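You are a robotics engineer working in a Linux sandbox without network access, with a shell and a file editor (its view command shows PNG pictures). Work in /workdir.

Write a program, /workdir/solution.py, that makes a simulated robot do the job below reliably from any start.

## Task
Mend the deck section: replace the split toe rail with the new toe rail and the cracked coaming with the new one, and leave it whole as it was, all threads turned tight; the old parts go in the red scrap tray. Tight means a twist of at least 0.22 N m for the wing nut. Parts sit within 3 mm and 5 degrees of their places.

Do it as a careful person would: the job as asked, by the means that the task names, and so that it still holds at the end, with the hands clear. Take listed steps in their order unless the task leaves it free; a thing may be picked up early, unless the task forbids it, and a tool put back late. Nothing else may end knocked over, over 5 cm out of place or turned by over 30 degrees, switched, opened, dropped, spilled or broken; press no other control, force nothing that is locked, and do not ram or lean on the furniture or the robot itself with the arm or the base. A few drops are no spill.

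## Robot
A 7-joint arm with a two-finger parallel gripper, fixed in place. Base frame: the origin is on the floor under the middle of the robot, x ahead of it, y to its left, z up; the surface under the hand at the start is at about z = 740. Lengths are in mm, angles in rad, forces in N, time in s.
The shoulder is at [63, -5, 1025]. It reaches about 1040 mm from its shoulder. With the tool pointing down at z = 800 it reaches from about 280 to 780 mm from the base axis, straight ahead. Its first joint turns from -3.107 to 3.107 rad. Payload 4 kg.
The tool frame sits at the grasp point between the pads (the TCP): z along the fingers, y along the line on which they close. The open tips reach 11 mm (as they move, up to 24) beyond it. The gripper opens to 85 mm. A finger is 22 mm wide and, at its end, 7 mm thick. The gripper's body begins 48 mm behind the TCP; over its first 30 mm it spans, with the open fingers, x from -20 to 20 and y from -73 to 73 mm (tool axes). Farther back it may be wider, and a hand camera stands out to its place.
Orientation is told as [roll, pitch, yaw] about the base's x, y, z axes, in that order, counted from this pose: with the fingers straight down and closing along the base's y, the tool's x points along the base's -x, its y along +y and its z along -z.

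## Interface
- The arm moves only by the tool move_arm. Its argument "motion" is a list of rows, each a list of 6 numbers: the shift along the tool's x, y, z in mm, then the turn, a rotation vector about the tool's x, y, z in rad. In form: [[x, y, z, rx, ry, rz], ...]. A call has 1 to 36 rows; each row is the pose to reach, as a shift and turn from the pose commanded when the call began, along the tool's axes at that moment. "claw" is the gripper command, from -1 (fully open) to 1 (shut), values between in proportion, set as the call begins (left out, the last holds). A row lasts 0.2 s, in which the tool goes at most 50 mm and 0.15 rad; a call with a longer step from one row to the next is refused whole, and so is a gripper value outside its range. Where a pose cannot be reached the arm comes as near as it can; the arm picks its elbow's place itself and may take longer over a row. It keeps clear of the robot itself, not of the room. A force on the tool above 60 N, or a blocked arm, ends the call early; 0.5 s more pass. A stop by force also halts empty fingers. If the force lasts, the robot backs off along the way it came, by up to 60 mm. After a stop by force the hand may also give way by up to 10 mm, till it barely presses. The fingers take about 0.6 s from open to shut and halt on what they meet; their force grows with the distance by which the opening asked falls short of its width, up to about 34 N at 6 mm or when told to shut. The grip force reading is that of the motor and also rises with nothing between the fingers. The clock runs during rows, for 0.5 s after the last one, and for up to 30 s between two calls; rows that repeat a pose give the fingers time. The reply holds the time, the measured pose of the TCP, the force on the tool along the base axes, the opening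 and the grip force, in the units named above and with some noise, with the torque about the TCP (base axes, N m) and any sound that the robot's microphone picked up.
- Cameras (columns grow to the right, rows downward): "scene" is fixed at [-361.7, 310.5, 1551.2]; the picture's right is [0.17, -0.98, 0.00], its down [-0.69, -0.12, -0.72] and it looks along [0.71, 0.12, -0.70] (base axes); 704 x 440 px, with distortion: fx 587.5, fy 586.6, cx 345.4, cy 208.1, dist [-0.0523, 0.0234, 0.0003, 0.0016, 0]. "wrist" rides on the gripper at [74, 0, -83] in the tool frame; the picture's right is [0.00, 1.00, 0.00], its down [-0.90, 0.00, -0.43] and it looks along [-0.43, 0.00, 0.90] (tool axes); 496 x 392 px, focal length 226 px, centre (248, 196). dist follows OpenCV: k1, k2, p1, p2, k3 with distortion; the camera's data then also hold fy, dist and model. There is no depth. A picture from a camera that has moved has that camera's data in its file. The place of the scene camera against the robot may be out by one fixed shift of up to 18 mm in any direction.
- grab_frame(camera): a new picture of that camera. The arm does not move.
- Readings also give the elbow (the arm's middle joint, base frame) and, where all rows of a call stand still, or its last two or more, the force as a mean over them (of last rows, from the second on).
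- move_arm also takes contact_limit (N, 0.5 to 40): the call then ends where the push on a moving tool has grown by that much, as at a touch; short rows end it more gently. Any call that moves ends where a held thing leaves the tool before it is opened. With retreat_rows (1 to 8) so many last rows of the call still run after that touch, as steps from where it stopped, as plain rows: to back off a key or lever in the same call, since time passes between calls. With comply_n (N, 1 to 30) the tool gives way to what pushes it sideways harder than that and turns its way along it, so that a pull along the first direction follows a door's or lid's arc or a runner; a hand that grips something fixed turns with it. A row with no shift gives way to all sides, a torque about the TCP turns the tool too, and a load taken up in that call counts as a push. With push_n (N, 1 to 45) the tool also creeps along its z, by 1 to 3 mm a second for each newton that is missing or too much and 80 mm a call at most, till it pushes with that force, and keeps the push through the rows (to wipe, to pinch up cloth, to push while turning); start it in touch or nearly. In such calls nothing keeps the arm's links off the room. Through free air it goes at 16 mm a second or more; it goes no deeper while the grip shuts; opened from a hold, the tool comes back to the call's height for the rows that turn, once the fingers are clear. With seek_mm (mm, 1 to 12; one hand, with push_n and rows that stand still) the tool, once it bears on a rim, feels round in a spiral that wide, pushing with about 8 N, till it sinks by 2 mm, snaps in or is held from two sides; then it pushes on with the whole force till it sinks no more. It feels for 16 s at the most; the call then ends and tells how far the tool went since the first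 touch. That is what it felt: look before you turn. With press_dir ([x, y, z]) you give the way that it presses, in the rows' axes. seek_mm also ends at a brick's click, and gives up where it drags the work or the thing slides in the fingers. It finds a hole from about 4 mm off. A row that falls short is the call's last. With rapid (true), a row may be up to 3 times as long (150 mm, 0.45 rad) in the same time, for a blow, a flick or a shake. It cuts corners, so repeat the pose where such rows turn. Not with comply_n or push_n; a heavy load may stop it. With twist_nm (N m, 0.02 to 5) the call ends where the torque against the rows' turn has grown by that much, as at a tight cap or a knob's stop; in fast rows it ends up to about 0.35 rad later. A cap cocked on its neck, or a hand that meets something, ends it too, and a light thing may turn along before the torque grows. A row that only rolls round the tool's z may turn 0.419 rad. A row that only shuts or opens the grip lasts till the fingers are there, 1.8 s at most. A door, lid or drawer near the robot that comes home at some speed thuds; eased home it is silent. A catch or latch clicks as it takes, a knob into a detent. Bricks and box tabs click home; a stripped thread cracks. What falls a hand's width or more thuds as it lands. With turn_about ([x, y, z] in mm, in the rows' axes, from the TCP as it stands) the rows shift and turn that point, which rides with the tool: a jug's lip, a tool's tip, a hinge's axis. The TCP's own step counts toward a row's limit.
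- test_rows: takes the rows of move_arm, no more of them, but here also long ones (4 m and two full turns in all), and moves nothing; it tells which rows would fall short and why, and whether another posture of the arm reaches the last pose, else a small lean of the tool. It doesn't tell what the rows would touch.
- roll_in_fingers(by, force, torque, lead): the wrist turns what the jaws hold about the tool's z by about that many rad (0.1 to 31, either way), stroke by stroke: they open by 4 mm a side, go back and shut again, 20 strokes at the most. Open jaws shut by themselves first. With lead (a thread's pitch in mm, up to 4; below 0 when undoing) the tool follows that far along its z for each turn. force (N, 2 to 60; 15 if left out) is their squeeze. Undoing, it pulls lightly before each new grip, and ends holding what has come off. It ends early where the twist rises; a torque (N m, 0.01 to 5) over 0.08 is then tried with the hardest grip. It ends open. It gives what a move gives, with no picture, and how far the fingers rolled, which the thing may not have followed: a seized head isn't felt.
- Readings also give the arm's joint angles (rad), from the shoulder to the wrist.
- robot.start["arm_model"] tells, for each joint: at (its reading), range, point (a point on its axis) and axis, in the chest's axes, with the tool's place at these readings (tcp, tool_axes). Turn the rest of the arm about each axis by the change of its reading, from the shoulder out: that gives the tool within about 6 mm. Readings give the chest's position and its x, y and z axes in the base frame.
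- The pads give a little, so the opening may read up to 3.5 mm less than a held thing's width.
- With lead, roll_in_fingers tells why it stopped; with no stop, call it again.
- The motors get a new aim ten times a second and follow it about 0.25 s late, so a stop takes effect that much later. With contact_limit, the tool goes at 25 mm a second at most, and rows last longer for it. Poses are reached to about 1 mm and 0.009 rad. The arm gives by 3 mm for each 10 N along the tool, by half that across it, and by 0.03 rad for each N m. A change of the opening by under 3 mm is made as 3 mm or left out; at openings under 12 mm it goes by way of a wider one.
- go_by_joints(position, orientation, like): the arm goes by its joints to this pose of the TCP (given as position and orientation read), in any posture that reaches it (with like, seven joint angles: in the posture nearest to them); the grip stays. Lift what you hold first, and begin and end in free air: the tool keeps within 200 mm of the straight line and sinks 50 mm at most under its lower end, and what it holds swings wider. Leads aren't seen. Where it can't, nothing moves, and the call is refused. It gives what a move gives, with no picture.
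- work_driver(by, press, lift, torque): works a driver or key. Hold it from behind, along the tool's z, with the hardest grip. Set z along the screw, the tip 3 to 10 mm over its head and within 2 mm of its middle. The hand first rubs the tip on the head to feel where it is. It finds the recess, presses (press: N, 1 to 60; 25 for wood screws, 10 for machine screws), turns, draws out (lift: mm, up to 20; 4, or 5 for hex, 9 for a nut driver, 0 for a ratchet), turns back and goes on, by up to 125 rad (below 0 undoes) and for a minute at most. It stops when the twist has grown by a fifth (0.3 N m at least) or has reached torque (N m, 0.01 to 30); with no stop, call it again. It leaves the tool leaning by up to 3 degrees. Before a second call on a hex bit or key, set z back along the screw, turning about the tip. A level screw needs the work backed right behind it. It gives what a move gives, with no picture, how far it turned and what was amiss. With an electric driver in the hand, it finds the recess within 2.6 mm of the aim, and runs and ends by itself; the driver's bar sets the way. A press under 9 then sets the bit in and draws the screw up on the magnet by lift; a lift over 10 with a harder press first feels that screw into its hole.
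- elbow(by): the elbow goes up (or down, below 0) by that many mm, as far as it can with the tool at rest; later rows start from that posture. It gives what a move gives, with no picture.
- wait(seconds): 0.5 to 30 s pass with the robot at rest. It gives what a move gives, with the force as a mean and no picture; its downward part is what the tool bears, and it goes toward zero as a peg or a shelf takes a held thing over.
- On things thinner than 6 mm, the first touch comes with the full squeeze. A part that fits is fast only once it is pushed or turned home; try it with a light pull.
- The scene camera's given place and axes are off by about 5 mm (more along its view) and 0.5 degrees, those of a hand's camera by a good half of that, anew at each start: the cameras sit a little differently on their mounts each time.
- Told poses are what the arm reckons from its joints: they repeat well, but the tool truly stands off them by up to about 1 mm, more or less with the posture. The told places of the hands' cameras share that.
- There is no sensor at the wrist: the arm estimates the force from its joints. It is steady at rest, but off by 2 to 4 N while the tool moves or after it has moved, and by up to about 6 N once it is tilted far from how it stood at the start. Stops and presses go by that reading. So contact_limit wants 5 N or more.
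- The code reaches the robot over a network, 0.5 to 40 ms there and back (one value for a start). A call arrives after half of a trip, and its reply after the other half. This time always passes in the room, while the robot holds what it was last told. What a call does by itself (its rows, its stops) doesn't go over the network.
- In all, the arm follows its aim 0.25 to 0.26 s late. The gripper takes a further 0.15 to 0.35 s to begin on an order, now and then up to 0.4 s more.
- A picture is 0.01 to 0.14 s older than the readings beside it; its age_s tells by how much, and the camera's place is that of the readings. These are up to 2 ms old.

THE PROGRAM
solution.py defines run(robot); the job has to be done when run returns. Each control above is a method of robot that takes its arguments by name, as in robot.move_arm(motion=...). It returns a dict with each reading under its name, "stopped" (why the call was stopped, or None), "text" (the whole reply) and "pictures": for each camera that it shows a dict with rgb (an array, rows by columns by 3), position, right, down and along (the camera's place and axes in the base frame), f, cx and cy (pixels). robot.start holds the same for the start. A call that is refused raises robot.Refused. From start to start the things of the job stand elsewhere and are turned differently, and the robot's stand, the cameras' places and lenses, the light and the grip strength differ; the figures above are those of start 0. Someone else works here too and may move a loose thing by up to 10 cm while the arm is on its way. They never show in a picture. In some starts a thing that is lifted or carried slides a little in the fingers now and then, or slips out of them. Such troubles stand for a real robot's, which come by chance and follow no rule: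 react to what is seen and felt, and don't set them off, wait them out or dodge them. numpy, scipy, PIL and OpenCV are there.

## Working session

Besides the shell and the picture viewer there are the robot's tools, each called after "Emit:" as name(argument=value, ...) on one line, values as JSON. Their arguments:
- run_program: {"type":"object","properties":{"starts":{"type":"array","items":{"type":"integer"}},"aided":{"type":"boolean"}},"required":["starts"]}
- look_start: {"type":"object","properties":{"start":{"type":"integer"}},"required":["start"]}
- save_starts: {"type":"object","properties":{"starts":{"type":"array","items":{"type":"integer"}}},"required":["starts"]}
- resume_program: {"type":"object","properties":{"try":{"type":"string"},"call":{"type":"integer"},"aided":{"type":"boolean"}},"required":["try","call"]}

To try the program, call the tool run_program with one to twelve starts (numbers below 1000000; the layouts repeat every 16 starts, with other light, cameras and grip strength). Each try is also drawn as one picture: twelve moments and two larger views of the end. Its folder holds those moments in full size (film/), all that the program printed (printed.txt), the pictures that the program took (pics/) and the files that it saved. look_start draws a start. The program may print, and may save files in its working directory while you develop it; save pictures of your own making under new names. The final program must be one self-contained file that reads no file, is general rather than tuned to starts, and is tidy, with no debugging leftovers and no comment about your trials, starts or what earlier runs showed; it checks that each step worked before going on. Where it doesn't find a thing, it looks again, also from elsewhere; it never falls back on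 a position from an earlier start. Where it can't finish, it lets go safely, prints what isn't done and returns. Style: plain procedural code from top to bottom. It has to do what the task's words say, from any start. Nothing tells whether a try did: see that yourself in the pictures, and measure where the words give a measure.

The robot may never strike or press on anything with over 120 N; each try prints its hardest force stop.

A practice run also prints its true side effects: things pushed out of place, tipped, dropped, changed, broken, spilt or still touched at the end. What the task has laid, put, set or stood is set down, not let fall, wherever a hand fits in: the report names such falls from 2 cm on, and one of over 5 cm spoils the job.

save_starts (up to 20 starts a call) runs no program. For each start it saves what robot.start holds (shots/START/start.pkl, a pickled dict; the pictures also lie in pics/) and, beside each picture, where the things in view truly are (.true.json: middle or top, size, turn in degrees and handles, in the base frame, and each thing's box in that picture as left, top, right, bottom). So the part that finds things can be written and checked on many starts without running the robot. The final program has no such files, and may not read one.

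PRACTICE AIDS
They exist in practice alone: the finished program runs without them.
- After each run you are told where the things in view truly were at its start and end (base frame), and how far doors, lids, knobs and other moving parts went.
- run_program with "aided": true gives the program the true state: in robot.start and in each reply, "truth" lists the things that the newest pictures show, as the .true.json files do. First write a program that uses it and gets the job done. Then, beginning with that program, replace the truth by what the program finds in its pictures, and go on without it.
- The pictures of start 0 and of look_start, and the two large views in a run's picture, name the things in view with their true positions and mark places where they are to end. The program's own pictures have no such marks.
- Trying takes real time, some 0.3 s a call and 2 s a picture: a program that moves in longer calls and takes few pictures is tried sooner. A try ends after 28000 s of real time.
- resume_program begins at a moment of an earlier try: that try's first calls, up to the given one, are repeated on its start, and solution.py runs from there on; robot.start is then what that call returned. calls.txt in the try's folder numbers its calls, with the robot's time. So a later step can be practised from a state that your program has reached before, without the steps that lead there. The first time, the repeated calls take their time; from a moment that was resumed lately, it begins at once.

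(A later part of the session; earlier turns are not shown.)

```bash
cd /workdir && ls && ls dev runs && cat dev/a_motion.py && cat solution.py | tail -80
```

```text
dev
pics
runs
shots
solution.py
start0
dev:
a_motion.py
crop.py
lib0.py
log.py
mont.py
topmap.py

runs:
002_start0
003_start0
004_start0
005_start0
006_start0
007_start0
008_start0
008_start9
009_start0
009_start1
009_start13
009_start14
009_start16
009_start17
009_start18
009_start2
009_start3
009_start5
009_start7
009_start9
010_start0
010_start11
010_start12
010_start14
010_start15
010_start4
010_start7
010_start9
"""Mend the deck section: change the toe rail and the coaming, and bolt it all down again.

Lengths are in mm and angles in rad. A hand pose is [x, y, z, roll, lean, yaw]; a positive lean
raises the wrist camera. The deck's frame has x along the rails and y from toe rail to coaming.
"""
import itertools

import cv2
import numpy as np
from scipy.optimize import least_squares
from scipy.spatial.transform import Rotation

PI = np.pi
UP = np.array([0.0, 0.0, 1.0])
TOOL_DOWN = np.diag([-1.0, 1.0, -1.0])
SHOULDER = np.array([60.0, 0.0, 1025.0])
ARM_SPAN = 728.0
WRIST_LENGTH = 310.0
TABLE = 740.0
S = {}


class Trouble(Exception):
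    """A step went wrong; the text says what."""


# ---------------------------------------------------------------- geometry

def spin(vector):
    return cv2.Rodrigues(np.array(vector, float))[0]


def turned(yaw):
    return spin([0, 0, yaw])


def axes_of(pose):
    return turned(pose[5]) @ spin([0, pose[4], 0]) @ spin([pose[3], 0, 0]) @ TOOL_DOWN


def wrap(angle, period=2 * PI):
    return (angle + period / 2) % period - period / 2


def heading(vector):
    return np.arctan2(vector[1], vector[0])


def pose_of(place, axes):
    """The hand pose with these axes, its yaw counted so that the last joint stays in range."""
    roll, lean, yaw = Rotation.from_matrix(axes @ TOOL_DOWN).as_euler('xyz')
    outward = heading(place - SHOULDER) - PI
    return np.r_[place, roll, lean, outward + wrap(yaw - outward)]


def hand(place, yaw, lean=0.0):
    return pose_of(np.array(place, float), axes_of([0, 0, 0, 0, lean, yaw]))


def raised(pose, height):
    return pose + np.r_[0, 0, height, 0, 0, 0]


def wrist_twist(pose):
    """About what the last joint reads at this pose."""
    return pose[5] - heading(pose[:3] - SHOULDER) + PI


def overreach(pose):
    wrist = pose[:3] - WRIST_LENGTH * axes_of(pose)[:, 2]
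    return np.linalg.norm(wrist - SHOULDER) - ARM_SPAN


def drawn_in(pose):
    """The pose, drawn toward the robot as far as its reach asks."""
    pose = np.array(pose, float)
    inward = np.r_[SHOULDER[:2] - pose[:2], 0, 0, 0, 0]
    while overreach(pose) > 0:
        pose += 3 * inward / np.linalg.norm(inward)
    return pose


# ---------------------------------------------------------------- moving the arm

def take_readings(reply):
    """Keeps the measured pose, its yaw counted on from the pose last aimed at."""
    now = np.r_[reply['position'], reply['orientation']].astype(float)
    now[5] = S['aim'][5] + wrap(now[5] - S['aim'][5])
    S.update(now=now, width=reply['gripper_width'], stopped=reply['stopped'] or '',
             force=np.array(reply['force'], float), twist=reply['ft_torque'][2])


def send(poses, opening=None, **options):
    """Runs through the poses, one to a row, and keeps track of the pose that the arm aims at."""
    if opening is not None:
        options['claw'] = float(np.clip(1 - opening / 42.5, -1, 1))
    poses = [np.array(pose, float) for pose in poses]
    while poses:
        start, axes = S['aim'], axes_of(S['aim'])
        count = 1 + max(i for i in range(min(36, len(poses)))
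                        if i == 0 or all(abs(p[5] - start[5]) < PI + 0.01 for p in poses[:i + 1]))
        batch, poses = poses[:count], poses[count:]
        rows = []
        for pose in batch:
            turn = Rotation.from_matrix(axes.T @ axes_of(pose)).as_rotvec()
            if rows and np.linalg.norm(turn - rows[-1][3:]) > PI:
                turn *= 1 - 2 * PI / np.linalg.norm(turn)
            rows.append([float(x) for x in np.r_[axes.T @ (pose[:3] - start[:3]), turn]])
        reply = S['robot'].move_arm(motion=rows, **options)
        S['aim'] = (start + batch[-1]) / 2
        take_readings(reply)
        S['aim'] = batch[-1]
        if "on the row's line" in S['stopped']:
            weight = np.array([1, 1, 1, 100, 100, 100])
            line, gone = (batch[-1] - start) * weight, (S['now'] - start) * weight
            S['aim'] = start + (batch[-1] - start) * (gone @ line) / (line @ line)
        elif S['stopped'] or np.linalg.norm(S['now'][:3] - S['aim'][:3]) > 14:
            S['aim'] = S['now'].copy()
        if S['stopped']:
            return False
    return True


def path(*goals, step=45.0, swing=0.14, start=None):
    """Rows from the present aim through the goals, on straight lines."""
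    poses, last = [], S['aim'] if start is None else start
    for goal in goals:
        change = goal - last
        count = max(1, np.linalg.norm(change[:3]) / step, np.abs(change[3:]).sum() / swing)
        count = int(np.ceil(count - 1e-6))
        poses += [last + change * (i + 1) / count for i in range(count)]
        last = goal
    return poses


def go(*goals, step=45.0, **options):
    return send(path(*goals, step=step), **options)


def set_opening(width):
    send([S['aim']], opening=width)
        options['claw'] = float(np.clip(1 - opening / 42.5, -1, 1))
    poses = [np.array(pose, float) for pose in poses]
    while poses:
        start, axes = S['aim'], axes_of(S['aim'])
        count = 1 + max(i for i in range(min(36, len(poses)))
                        if i == 0 or all(abs(p[5] - start[5]) < PI + 0.01 for p in poses[:i + 1]))
        batch, poses = poses[:count], poses[count:]
        rows = []
        for pose in batch:
            turn = Rotation.from_matrix(axes.T @ axes_of(pose)).as_rotvec()
            if rows and np.linalg.norm(turn - rows[-1][3:]) > PI:
                turn *= 1 - 2 * PI / np.linalg.norm(turn)
            rows.append([float(x) for x in np.r_[axes.T @ (pose[:3] - start[:3]), turn]])
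        reply = S['robot'].move_arm(motion=rows, **options)
        S['aim'] = (start + batch[-1]) / 2
        take_readings(reply)
        S['aim'] = batch[-1]
        if "on the row's line" in S['stopped']:
            weight = np.array([1, 1, 1, 100, 100, 100])
            line, gone = (batch[-1] - start) * weight, (S['now'] - start) * weight
            S['aim'] = start + (batch[-1] - start) * (gone @ line) / (line @ line)
        elif S['stopped'] or np.linalg.norm(S['now'][:3] - S['aim'][:3]) > 14:
            S['aim'] = S['now'].copy()
        if S['stopped']:
            return False
    return True


def path(*goals, step=45.0, swing=0.14, start=None):
    """Rows from the present aim through the goals, on straight lines."""
    poses, last = [], S['aim'] if start is None else start
    for goal in goals:
        change = goal - last
        count = max(1, np.linalg.norm(change[:3]) / step, np.abs(change[3:]).sum() / swing)
        count = int(np.ceil(count - 1e-6))
        poses += [last + change * (i + 1) / count for i in range(count)]
        last = goal
    return poses


def go(*goals, step=45.0, **options):
    return send(path(*goals, step=step), **options)


def set_opening(width):
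    send([S['aim']], opening=width)

import pickle, time, traceback
np.set_printoptions(precision=2, suppress=True, linewidth=200)
LOG = {}
def log(*a):
    if 'f' not in LOG: LOG['f'] = open('log.txt', 'w')
    print(*a, file=LOG['f'], flush=True)
def run(robot):
    S['robot'] = robot
    T = {t['name']: t for t in robot.start['truth']}
    V = []
    def pic(tag):
        r = robot.grab_frame(camera='wrist'); V.append(dict(tag=tag, pic=r['pictures']['wrist'], now=S['now'].copy(), width=S['width'], truth=r['truth']))
        log(tag, S['now'], S['now'] - S['aim'], S['stopped'])
    def high(az): return hand(SHOULDER*[1,1,0] + [470*np.cos(az), 470*np.sin(az), 1120], az - PI, 0.3)
    az = heading(np.array(robot.start['position']) - SHOULDER)
    p = high(az)
    r = robot.go_by_joints(position=list(p[:3]), orientation=[0, p[4], wrap(p[5])], like=[az, .2, 0, 1.3, 0, 1.3, 0])
    S['aim'] = p; take_readings(r); log(r['joint angles'], r['t'])
    pic('high')
    for az in (0.0, 0.7, 1.4):
        go(high(az)); pic('high')
    a = np.radians(T['sheet track']['yaw']); D = turned(a)
    c = (np.array(T['sheet track']['centre']) + T['coaming cap']['centre'])/2; c[2] = 0
    for x, y, z, yaw, lean in [(0,0,1000,-PI/2,0), (100,55,950,0,0), (-60,-55,940,0,0), (-60,-55,940,-PI/2,0), (-100,55,950,-PI,0), (60,-55,940,-PI,0), (0,-55,980,-PI/2,.35)]:
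        go(drawn_in(hand(c + D@[x,y,z], a + yaw, lean))); pic('deck')
    for nm in ('new toe rail', 'new coaming'):
        t = T[nm]; c2 = np.array(t['centre']); a2 = np.radians(t['yaw'])
        if np.cos(a2 - heading(c2 - SHOULDER)) > 0: a2 -= PI
        go(drawn_in(hand([c2[0], c2[1], 1010], a2, 0.4))); pic(nm)
        go(drawn_in(hand([c2[0], c2[1], 950], a2, 0.4))); pic(nm)
    go(raised(drawn_in(raised(S['aim'], 60)), 0))
    go(drawn_in(hand(c + D@[300,0,1000], a - PI/2, 0.3))); pic('tray')
    pickle.dump((V, robot.start['truth']), open('views.pkl', 'wb'))
```

```bash
cd /workdir && cat shots/0/pics/*.true.json | head -120; ls runs/010_start0 runs/010_start0/pics; cat dev/mont.py dev/crop.py dev/log.py
```

```text
{"time_s": 0.0, "things": [{"name": "new toe rail", "centre": [205.0, 627.0, 759.0], "size": [320.0, 32.0, 38.0], "yaw": 49.0, "tilt": 0, "foot_top_z": [740.0, 778.0], "box": [163, 220, 278, 362]}, {"name": "sheet track", "centre": [295.0, 366.0, 825.0], "size": [270.0, 24.0, 10.0], "yaw": -45.0, "tilt": 0, "foot_top_z": [820.0, 830.0], "box": [307, 204, 447, 283]}, {"name": "new coaming", "centre": [156.0, 725.0, 782.0], "size": [320.0, 24.0, 84.0], "yaw": 32.0, "tilt": 0, "foot_top_z": [740.0, 824.0], "box": [120, 207, 177, 389]}, {"name": "coaming cap", "centre": [373.0, 443.0, 872.0], "size": [320.0, 30.0, 12.0], "yaw": -45.0, "tilt": 0, "foot_top_z": [866.0, 878.0], "box": [255, 143, 420, 228]}, {"name": "wing nut", "centre": [224.0, 436.0, 840.0], "size": [41.0, 17.0, 21.0], "yaw": -45.0, "tilt": 0, "foot_top_z": [830.0, 851.0], "box": [319, 251, 341, 269]}, {"name": "wing nut", "centre": [366.0, 295.0, 840.0], "size": [41.0, 17.0, 21.0], "yaw": -45.0, "tilt": 0, "foot_top_z": [830.0, 851.0], "box": [418, 201, 438, 218]}, {"name": "wing nut",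 "centre": [302.0, 514.0, 888.0], "size": [41.0, 17.0, 21.0], "yaw": -45.0, "tilt": 0, "foot_top_z": [878.0, 899.0], "box": [280, 189, 303, 206]}, {"name": "wing nut", "centre": [443.0, 373.0, 888.0], "size": [41.0, 17.0, 21.0], "yaw": -45.0, "tilt": 0, "foot_top_z": [878.0, 899.0], "box": [380, 146, 399, 161]}, {"name": "split toe rail", "centre": [295.0, 366.0, 801.0], "size": [320.0, 32.0, 38.0], "yaw": -45.0, "tilt": 0, "foot_top_z": [782.0, 820.0], "box": [293, 200, 458, 307]}, {"name": "cracked coaming", "centre": [373.0, 443.0, 824.0], "size": [320.0, 24.0, 84.0], "yaw": -45.0, "tilt": 0, "foot_top_z": [782.0, 866.0], "box": [257, 157, 418, 261]}, {"name": "red scrap tray", "top": [583.0, 209.0, 744.0], "size": [163.0, 343.0], "yaw": -45.0}, {"name": "red scrap tray", "centre": [583.0, 209.0, 757.0], "size": [175.0, 355.0, 35.0], "yaw": -45.0, "tilt": 0, "foot_top_z": [740.0, 775.0], "box": [389, 110, 571, 244]}]}{"time_s": 0.0, "things": [{"name": "new toe rail", "centre": [205.0, 627.0, 759.0], "size": [320.0, 32.0, 38.0], "yaw": 49.0, "tilt": 0, "foot_top_z": [740.0, 778.0], "box": [443, 0, 496, 87]}, {"name": "sheet track", "centre": [295.0, 366.0, 825.0], "size": [270.0, 24.0, 10.0], "yaw": -45.0, "tilt": 0, "foot_top_z": [820.0, 830.0], "box": [254, 0, 409, 148]}, {"name": "new coaming", "centre": [156.0, 725.0, 782.0], "size": [320.0, 24.0, 84.0], "yaw": 32.0, "tilt": 0, "foot_top_z": [740.0, 824.0]}, {"name": "coaming cap", "centre": [373.0, 443.0, 872.0], "size": [320.0, 30.0, 12.0], "yaw": -45.0, "tilt": 0, "foot_top_z": [866.0, 878.0], "box": [289, 36, 496, 212]}, {"name": "wing nut", "centre": [224.0, 436.0, 840.0], "size": [41.0, 17.0, 21.0], "yaw": -45.0, "tilt": 0, "foot_top_z": [830.0, 851.0], "box": [373, 3, 404, 33]}, {"name": "wing nut", "centre":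 [366.0, 295.0, 840.0], "size": [41.0, 17.0, 21.0], "yaw": -45.0, "tilt": 0, "foot_top_z": [830.0, 851.0], "box": [265, 120, 286, 140]}, {"name": "wing nut", "centre": [302.0, 514.0, 888.0], "size": [41.0, 17.0, 21.0], "yaw": -45.0, "tilt": 0, "foot_top_z": [878.0, 899.0], "box": [437, 69, 474, 97]}, {"name": "wing nut", "centre": [443.0, 373.0, 888.0], "size": [41.0, 17.0, 21.0], "yaw": -45.0, "tilt": 0, "foot_top_z": [878.0, 899.0], "box": [316, 177, 339, 197]}, {"name": "split toe rail", "centre": [295.0, 366.0, 801.0], "size": [320.0, 32.0, 38.0], "yaw": -45.0, "tilt": 0, "foot_top_z": [782.0, 820.0], "box": [243, 0, 418, 158]}, {"name": "cracked coaming", "centre": [373.0, 443.0, 824.0], "size": [320.0, 24.0, 84.0], "yaw": -45.0, "tilt": 0, "foot_top_z": [782.0, 866.0], "box": [283, 42, 473, 197]}, {"name": "red scrap tray", "top": [583.0, 209.0, 744.0], "size": [163.0, 343.0], "yaw": -45.0}, {"name": "red scrap tray", "centre": [583.0, 209.0, 757.0], "size": [175.0, 355.0, 35.0], "yaw": -45.0, "tilt": 0, "foot_top_z": [740.0, 775.0], "box": [144, 140, 307, 282]}]}runs/010_start0:
calls.txt
film
film.png
log.txt
pics
printed.txt
solution.py
views.pkl

runs/010_start0/pics:
000_scene.json
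000_scene.png
000_wrist.json
000_wrist.png
003_wrist.json
003_wrist.png
005_wrist.json
005_wrist.png
008_wrist.json
008_wrist.png
010_wrist.json
010_wrist.png
012_wrist.json
012_wrist.png
015_wrist.json
015_wrist.png
017_wrist.json
017_wrist.png
020_wrist.json
020_wrist.png
022_wrist.json
022_wrist.png
025_wrist.json
025_wrist.png
027_wrist.json
027_wrist.png
030_wrist.json
030_wrist.png
032_wrist.json
032_wrist.png
034_wrist.json
034_wrist.png
036_wrist.json
036_wrist.png
040_wrist.json
040_wrist.png
import sys,cv2,numpy as np
out=sys.argv[1]; cols=int(sys.argv[2]); sc=float(sys.argv[3]); fs=sys.argv[4:]
ims=[]
for f in fs:
    i=cv2.imread(f); i=cv2.resize(i,None,fx=sc,fy=sc,interpolation=cv2.INTER_CUBIC if sc>1 else cv2.INTER_AREA)
    cv2.putText(i,f.split('/')[-1][:-4],(4,14),0,0.5,(0,255,255),1); ims.append(i)
h=max(i.shape[0] for i in ims); w=max(i.shape[1] for i in ims)
ims=[cv2.copyMakeBorder(i,0,h-i.shape[0],0,w-i.shape[1],0) for i in ims]
while len(ims)%cols: ims.append(np.zeros_like(ims[0]))
cv2.imwrite(out,np.vstack([np.hstack(ims[k:k+cols]) for k in range(0,len(ims),cols)]))
import sys,cv2,numpy as np
out=sys.argv[1]; cols=int(sys.argv[2]); sc=float(sys.argv[3]); x0,y0,x1,y1=map(int,sys.argv[4].split(',')); fs=sys.argv[5:]
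ims=[]
for f in fs:
    i=cv2.imread(f)[y0:y1,x0:x1]; i=cv2.resize(i,None,fx=sc,fy=sc,interpolation=cv2.INTER_CUBIC if sc>1 else cv2.INTER_AREA)
    cv2.putText(i,f.split('/')[-1][:-4],(4,14),0,0.5,(0,255,255),1); ims.append(i)
while len(ims)%cols: ims.append(np.zeros_like(ims[0]))
cv2.imwrite(out,np.vstack([np.hstack(ims[k:k+cols]) for k in range(0,len(ims),cols)]))

import pickle, time, traceback
np.set_printoptions(precision=2, suppress=True, linewidth=200)
LOG = {}
def log(*a):
    if 'f' not in LOG: LOG['f'] = open('log.txt', 'w')
    print(*a, file=LOG['f'], flush=True)
```

```bash
cd /workdir && python dev/mont.py /tmp/m.png 4 1.0 $(ls runs/010_start0/pics/*_wrist.png | tail -16) && python dev/mont.py /tmp/m2.png 4 1.0 $(ls runs/010_start11/pics/*_wrist.png | tail -16); cat runs/010_start0/log.txt | head -30
```

```text
[0.593, 0.159, -0.07, 1.489, 0.016, 1.197, -0.012] 7.8
high [ 432.5   286.1  1120.6     0.      0.3    -2.49] [-0.19 -0.25  0.6   0.   -0.   -0.  ] 
high [ 529.8     0.8  1119.9     0.      0.3    -3.14] [-0.2  0.8 -0.1  0.  -0.   0. ] 
high [ 419.4   301.6  1120.5     0.      0.3    -2.44] [-0.08 -1.18  0.5   0.   -0.   -0.  ] 
high [ 139.3   461.8  1120.      0.01    0.3    -1.74] [-0.58 -1.36  0.    0.01 -0.   -0.  ] 
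deck [ 333.5   404.5  1001.1    -0.      0.     -2.36] [-0.5  0.   1.1 -0.   0.  -0. ] 
deck [442.9  373.5  950.2   -0.     0.    -0.78] [-0.7   0.82  0.2  -0.    0.    0.  ] 
deck [253.1  407.5  940.1   -0.     0.    -0.79] [ 0.42 -0.54  0.1  -0.    0.   -0.  ] 
deck [253.1  407.8  940.2   -0.     0.    -2.36] [ 0.42 -0.24  0.2  -0.    0.    0.  ] 
deck [302.8  514.3  949.8    0.    -0.    -3.93] [ 0.62  0.2  -0.2   0.   -0.   -0.  ] 
deck [337.7  324.2  940.2   -0.    -0.    -3.93] [ 0.16  1.02  0.2  -0.   -0.    0.  ] 
deck [295.5  366.2  980.3    0.     0.35  -2.36] [0.39 0.59 0.3  0.   0.   0.  ] 
new toe rail [ 205.2   626.9  1010.4     0.      0.4    -2.29] [ 0.2 -0.1  0.4 -0.   0.  -0. ] 
new toe rail [205.6  626.7  950.3    0.     0.4   -2.29] [ 0.6 -0.3  0.3  0.   0.   0. ] 
new coaming [ 156.8   724.3  1009.6    -0.      0.4    -2.58] [ 0.8 -0.7 -0.4 -0.  -0.  -0. ] 
new coaming [156.1  725.2  949.5   -0.     0.4   -2.58] [ 0.1  0.2 -0.5 -0.   0.  -0. ] 
tray [546.8  192.2  999.8    0.     0.3   -2.35] [ 0.67 -0.17 -0.2   0.   -0.    0.  ] 
```

View /tmp/m.png

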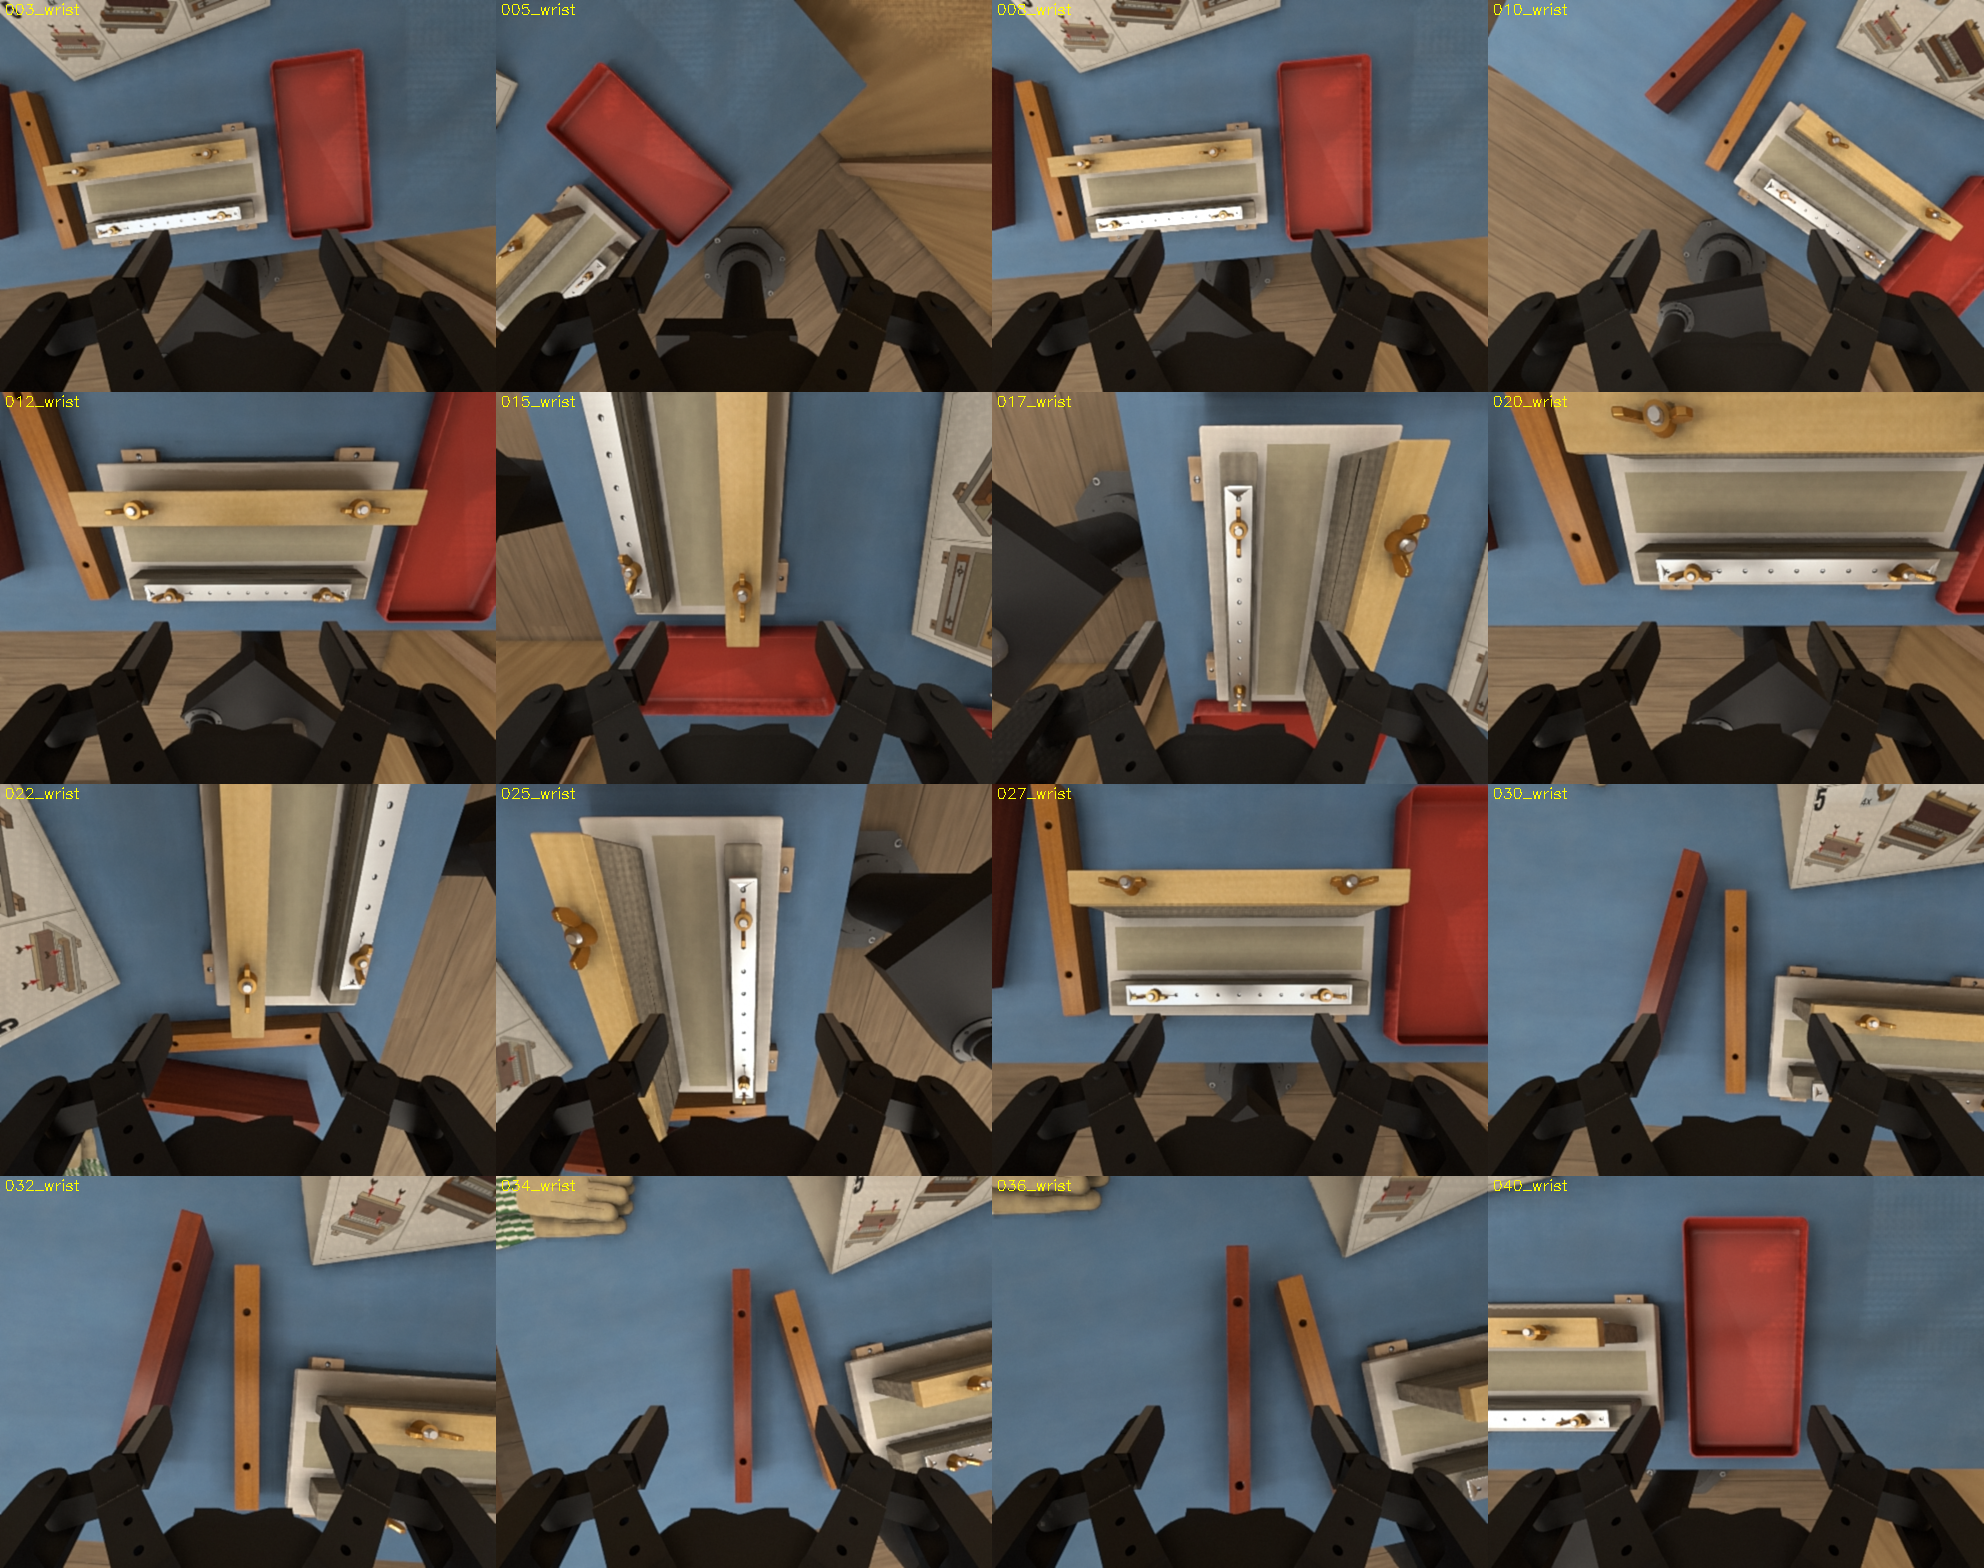

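View /tmp/m2.png

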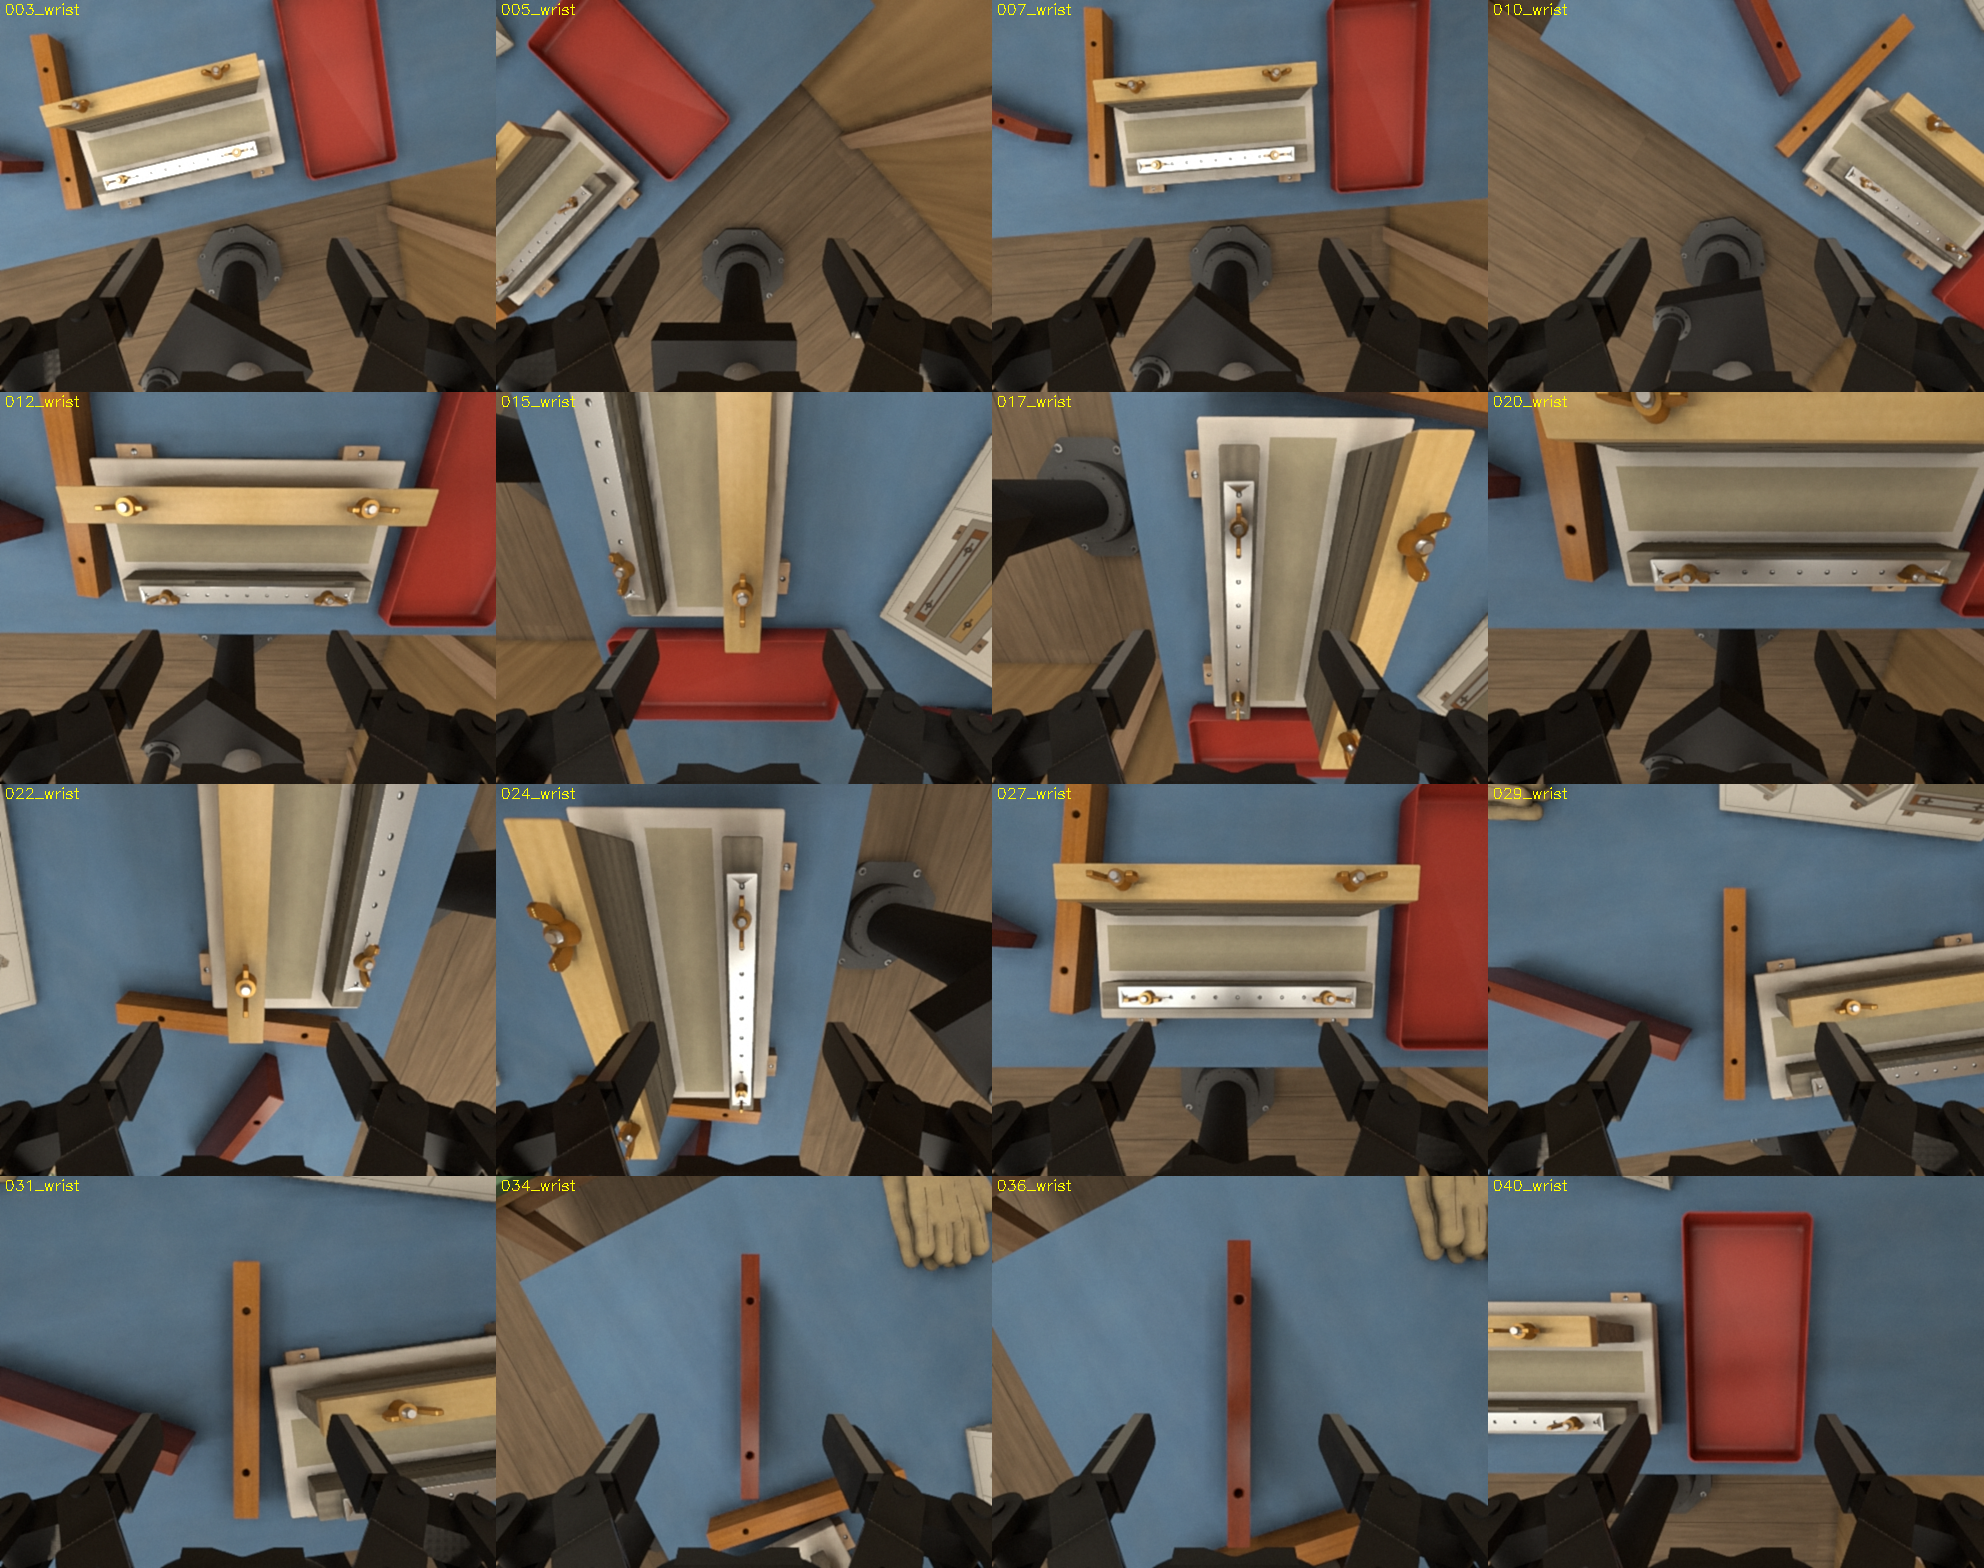

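```bash
cd /workdir && sed -n '/^def run/,$p' runs/007_start0/solution.py | head -90; tail -30 runs/007_start0/printed.txt | cut -c1-220
```

```text
def run(robot):
    S['robot'] = robot
    note(robot.start)
    a = -np.pi/4
    u = np.array([np.cos(a), np.sin(a), 0]); v = np.array([-u[1], u[0], 0])
    c = v*467 - u*50
    n = c + u*100; n[2] = 830
    go(n + [0,0,150], down(a), claw=claw(50))
    go(n + [0,0,26], down(a))
    grip(1)
    for i in range(6): turn(0.1, 0, tag='undo')
    for i in range(26):
        r = turn(-0.07, 0)
        if 'sound' in r['text'] or 'crack' in r['text']: print(r['text'])
    grip(claw(50))
    go(n + [0,0,150], down(a))
    n = n - u*200
    go(n + [0,0,150], down(a))
    go(n + [0,0,26], down(a))
    grip(1)
    turn(1.0, 0.2)
    for tw in [0.4, 0.4, 0.6, 0.6, 0.8, 0.8]:
        r = turn(-1.5, 0, twist_nm=tw, per=0.1, tag=f'tw{tw}')
        if 'sound' in r['text'] or 'crack' in r['text']: print(r['text'])
        grip(claw(30)); grip(1)
    pic()
turn 25.0 [365.8, 295.3, 857.1] [0.005, -0.002, -1.712] F [1.1, -3.4, 1.3] Tz 0.43 w 14.8 q3,7 0.175 0.771 | wing nut [366.0, 295.0, 840.0] -74.0 0 | 
turn 25.8 [365.8, 295.3, 857.2] [0.005, -0.002, -1.78] F [1.0, -2.8, 0.5] Tz 0.38 w 14.8 q3,7 0.19 0.716 | wing nut [366.0, 295.0, 840.0] -77.0 0 | 
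turn 26.5 [365.9, 295.3, 857.2] [0.003, -0.003, -1.845] F [-0.4, -2.0, 1.1] Tz 0.42 w 14.8 q3,7 0.208 0.661 | wing nut [366.0, 295.0, 840.0] -81.0 0 | 
turn 27.2 [365.8, 295.2, 857.2] [0.007, -0.002, -1.917] F [1.3, -1.6, 2.6] Tz 0.54 w 14.8 q3,7 0.225 0.6 | wing nut [366.0, 295.0, 840.0] -84.0 0 | 
turn 28.0 [365.8, 295.2, 857.2] [0.005, 0.0, -1.983] F [1.6, -1.4, 3.4] Tz 0.64 w 14.8 q3,7 0.241 0.546 | wing nut [366.0, 295.0, 840.0] -88.0 0 | 
grip 29.7 [365.8, 295.2, 857.1] [0.005, 0.0, -1.985] F [-2.6, 0.5, 1.0] Tz 0.13 w 50.0 q3,7 0.243 0.543 | wing nut [366.0, 295.0, 840.0] -88.0 0 | 
go 32.0 [365.5, 294.4, 980.8] [0.0, 0.005, -0.782] F [-1.0, -1.0, -0.8] Tz 0.04 w 50.0 q3,7 -0.068 1.576 | wing nut [366.0, 295.0, 840.0] -88.0 0 | 
go 33.8 [223.5, 435.7, 980.0] [-0.002, 0.002, -0.785] F [-0.6, -0.6, -0.4] Tz 0.16 w 50.0 q3,7 -0.127 1.098 | wing nut [224.0, 436.0, 840.0] -45.0 0 | 
go 35.1 [223.5, 436.4, 855.8] [-0.002, 0.005, -0.786] F [-1.0, 0.1, 0.4] Tz 0.1 w 50.0 q3,7 -0.098 1.089 | wing nut [224.0, 436.0, 840.0] -45.0 0 | 
grip 36.4 [224.3, 436.7, 856.2] [-0.002, 0.005, -0.786] F [1.5, 1.3, -0.3] Tz 0.09 w 16.0 q3,7 -0.099 1.089 | wing nut [224.0, 436.0, 840.0] -45.0 0 | 
turn 37.6 [224.0, 436.3, 856.5] [0.004, 0.0, 0.217] F [-3.0, -0.6, 0.3] Tz 0.09 w 16.0 q3,7 -0.829 1.588 | wing nut [224.0, 436.0, 841.0] 12.0 0 | 
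tw0.4 41.1 [224.3, 436.5, 857.3] [0.002, 0.0, -1.286] F [2.0, -1.6, 2.8] Tz 0.0 w 14.8 q3,7 -0.435 0.353 | wing nut [224.0, 436.0, 840.0] -58.0 0 | 
grip 42.3 [223.0, 436.4, 856.3] [0.002, 0.0, -1.286] F [-0.1, -2.6, 0.2] Tz -0.01 w 29.6 q3,7 -0.435 0.351 | wing nut [224.0, 436.0, 840.0] -58.0 0 | 
grip 43.4 [224.4, 436.5, 856.4] [0.005, 0.0, -1.288] F [2.4, -1.1, 0.1] Tz -0.16 w 15.1 q3,7 -0.433 0.347 | wing nut [224.0, 436.0, 840.0] -58.0 0 | 
tw0.4 44.6 [224.5, 436.4, 856.9] [0.002, 0.007, -1.505] F [-0.8, -1.0, 0.6] Tz -0.05 w 14.5 q3,7 -0.379 0.176 | wing nut [224.0, 436.0, 840.0] -65.0 0 | stopped in row 4: the torque grew by the amount asked; the commande
grip 45.8 [224.5, 436.3, 856.8] [0.002, 0.007, -1.505] F [-1.4, -1.4, 0.9] Tz 0.14 w 29.6 q3,7 -0.379 0.176 | wing nut [224.0, 436.0, 840.0] -64.0 0 | 
grip 46.9 [224.5, 436.3, 856.8] [0.002, 0.007, -1.505] F [-1.4, -1.2, 1.0] Tz 0.12 w 14.5 q3,7 -0.379 0.176 | wing nut [224.0, 436.0, 840.0] -64.0 0 | 
tw0.6 49.4 [224.4, 436.2, 857.0] [0.0, 0.007, -2.03] F [-2.2, -1.5, 1.2] Tz 0.03 w 14.8 q3,7 -0.237 -0.257 | wing nut [224.0, 436.0, 840.0] -92.0 0 | stopped in row 6: the torque grew by the amount asked; the commanded p
grip 50.5 [224.4, 436.2, 857.0] [0.0, 0.007, -2.03] F [-2.2, -1.3, 1.0] Tz 0.02 w 29.6 q3,7 -0.237 -0.257 | wing nut [224.0, 436.0, 840.0] -92.0 0 | 
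grip 51.8 [224.4, 436.2, 857.0] [0.0, 0.007, -2.028] F [-1.8, -1.0, 1.1] Tz 0.09 w 14.8 q3,7 -0.237 -0.255 | wing nut [224.0, 436.0, 840.0] -92.0 0 | 
tw0.6 52.8 [224.4, 436.2, 857.1] [0.0, 0.005, -2.126] F [-0.4, -1.5, -0.5] Tz -0.12 w 14.5 q3,7 -0.211 -0.335 | wing nut [224.0, 436.0, 840.0] -99.0 0 | stopped in row 3: the torque grew by the amount asked; the commande
grip 54.0 [224.4, 436.2, 857.1] [0.0, 0.005, -2.117] F [-0.6, -1.4, -0.4] Tz 0.0 w 30.4 q3,7 -0.213 -0.328 | wing nut [224.0, 436.0, 840.0] -99.0 0 | 
grip 55.1 [224.4, 436.2, 857.1] [0.0, 0.005, -2.117] F [-0.6, -1.2, -0.4] Tz -0.06 w 14.5 q3,7 -0.213 -0.328 | wing nut [224.0, 436.0, 840.0] -99.0 0 | 
tw0.8 56.1 [224.4, 436.2, 857.2] [0.0, 0.007, -2.206] F [-0.8, -1.9, 0.6] Tz -0.09 w 14.5 q3,7 -0.19 -0.401 | wing nut [224.0, 436.0, 840.0] -102.0 0 | stopped in row 3: the torque grew by the amount asked; the commanded
grip 57.2 [224.4, 436.2, 857.2] [0.0, 0.007, -2.206] F [-0.4, -2.0, 0.4] Tz -0.07 w 29.6 q3,7 -0.19 -0.401 | wing nut [224.0, 436.0, 840.0] -102.0 0 | 
grip 58.5 [224.4, 436.2, 857.2] [0.0, 0.007, -2.204] F [-0.3, -2.4, 0.9] Tz -0.09 w 14.5 q3,7 -0.19 -0.401 | wing nut [224.0, 436.0, 840.0] -102.0 0 | 
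tw0.8 59.6 [224.3, 436.1, 857.4] [0.0, 0.005, -2.293] F [-0.5, -1.8, 2.2] Tz -0.06 w 14.5 q3,7 -0.168 -0.473 | wing nut [224.0, 436.0, 840.0] -107.0 0 | stopped in row 3: the torque grew by the amount asked; the commande
grip 60.7 [224.3, 436.1, 857.3] [-0.002, 0.005, -2.293] F [-0.7, -1.6, 1.7] Tz -0.07 w 29.6 q3,7 -0.168 -0.473 | wing nut [224.0, 436.0, 840.0] -107.0 0 | 
grip 61.8 [224.3, 436.1, 857.3] [-0.002, 0.005, -2.292] F [-0.9, -2.1, 3.1] Tz -0.11 w 14.5 q3,7 -0.168 -0.471 | wing nut [224.0, 436.0, 840.0] -107.0 0 | 
pic  wing nut [224.0, 436.0, 840.0] -107.0 0
```

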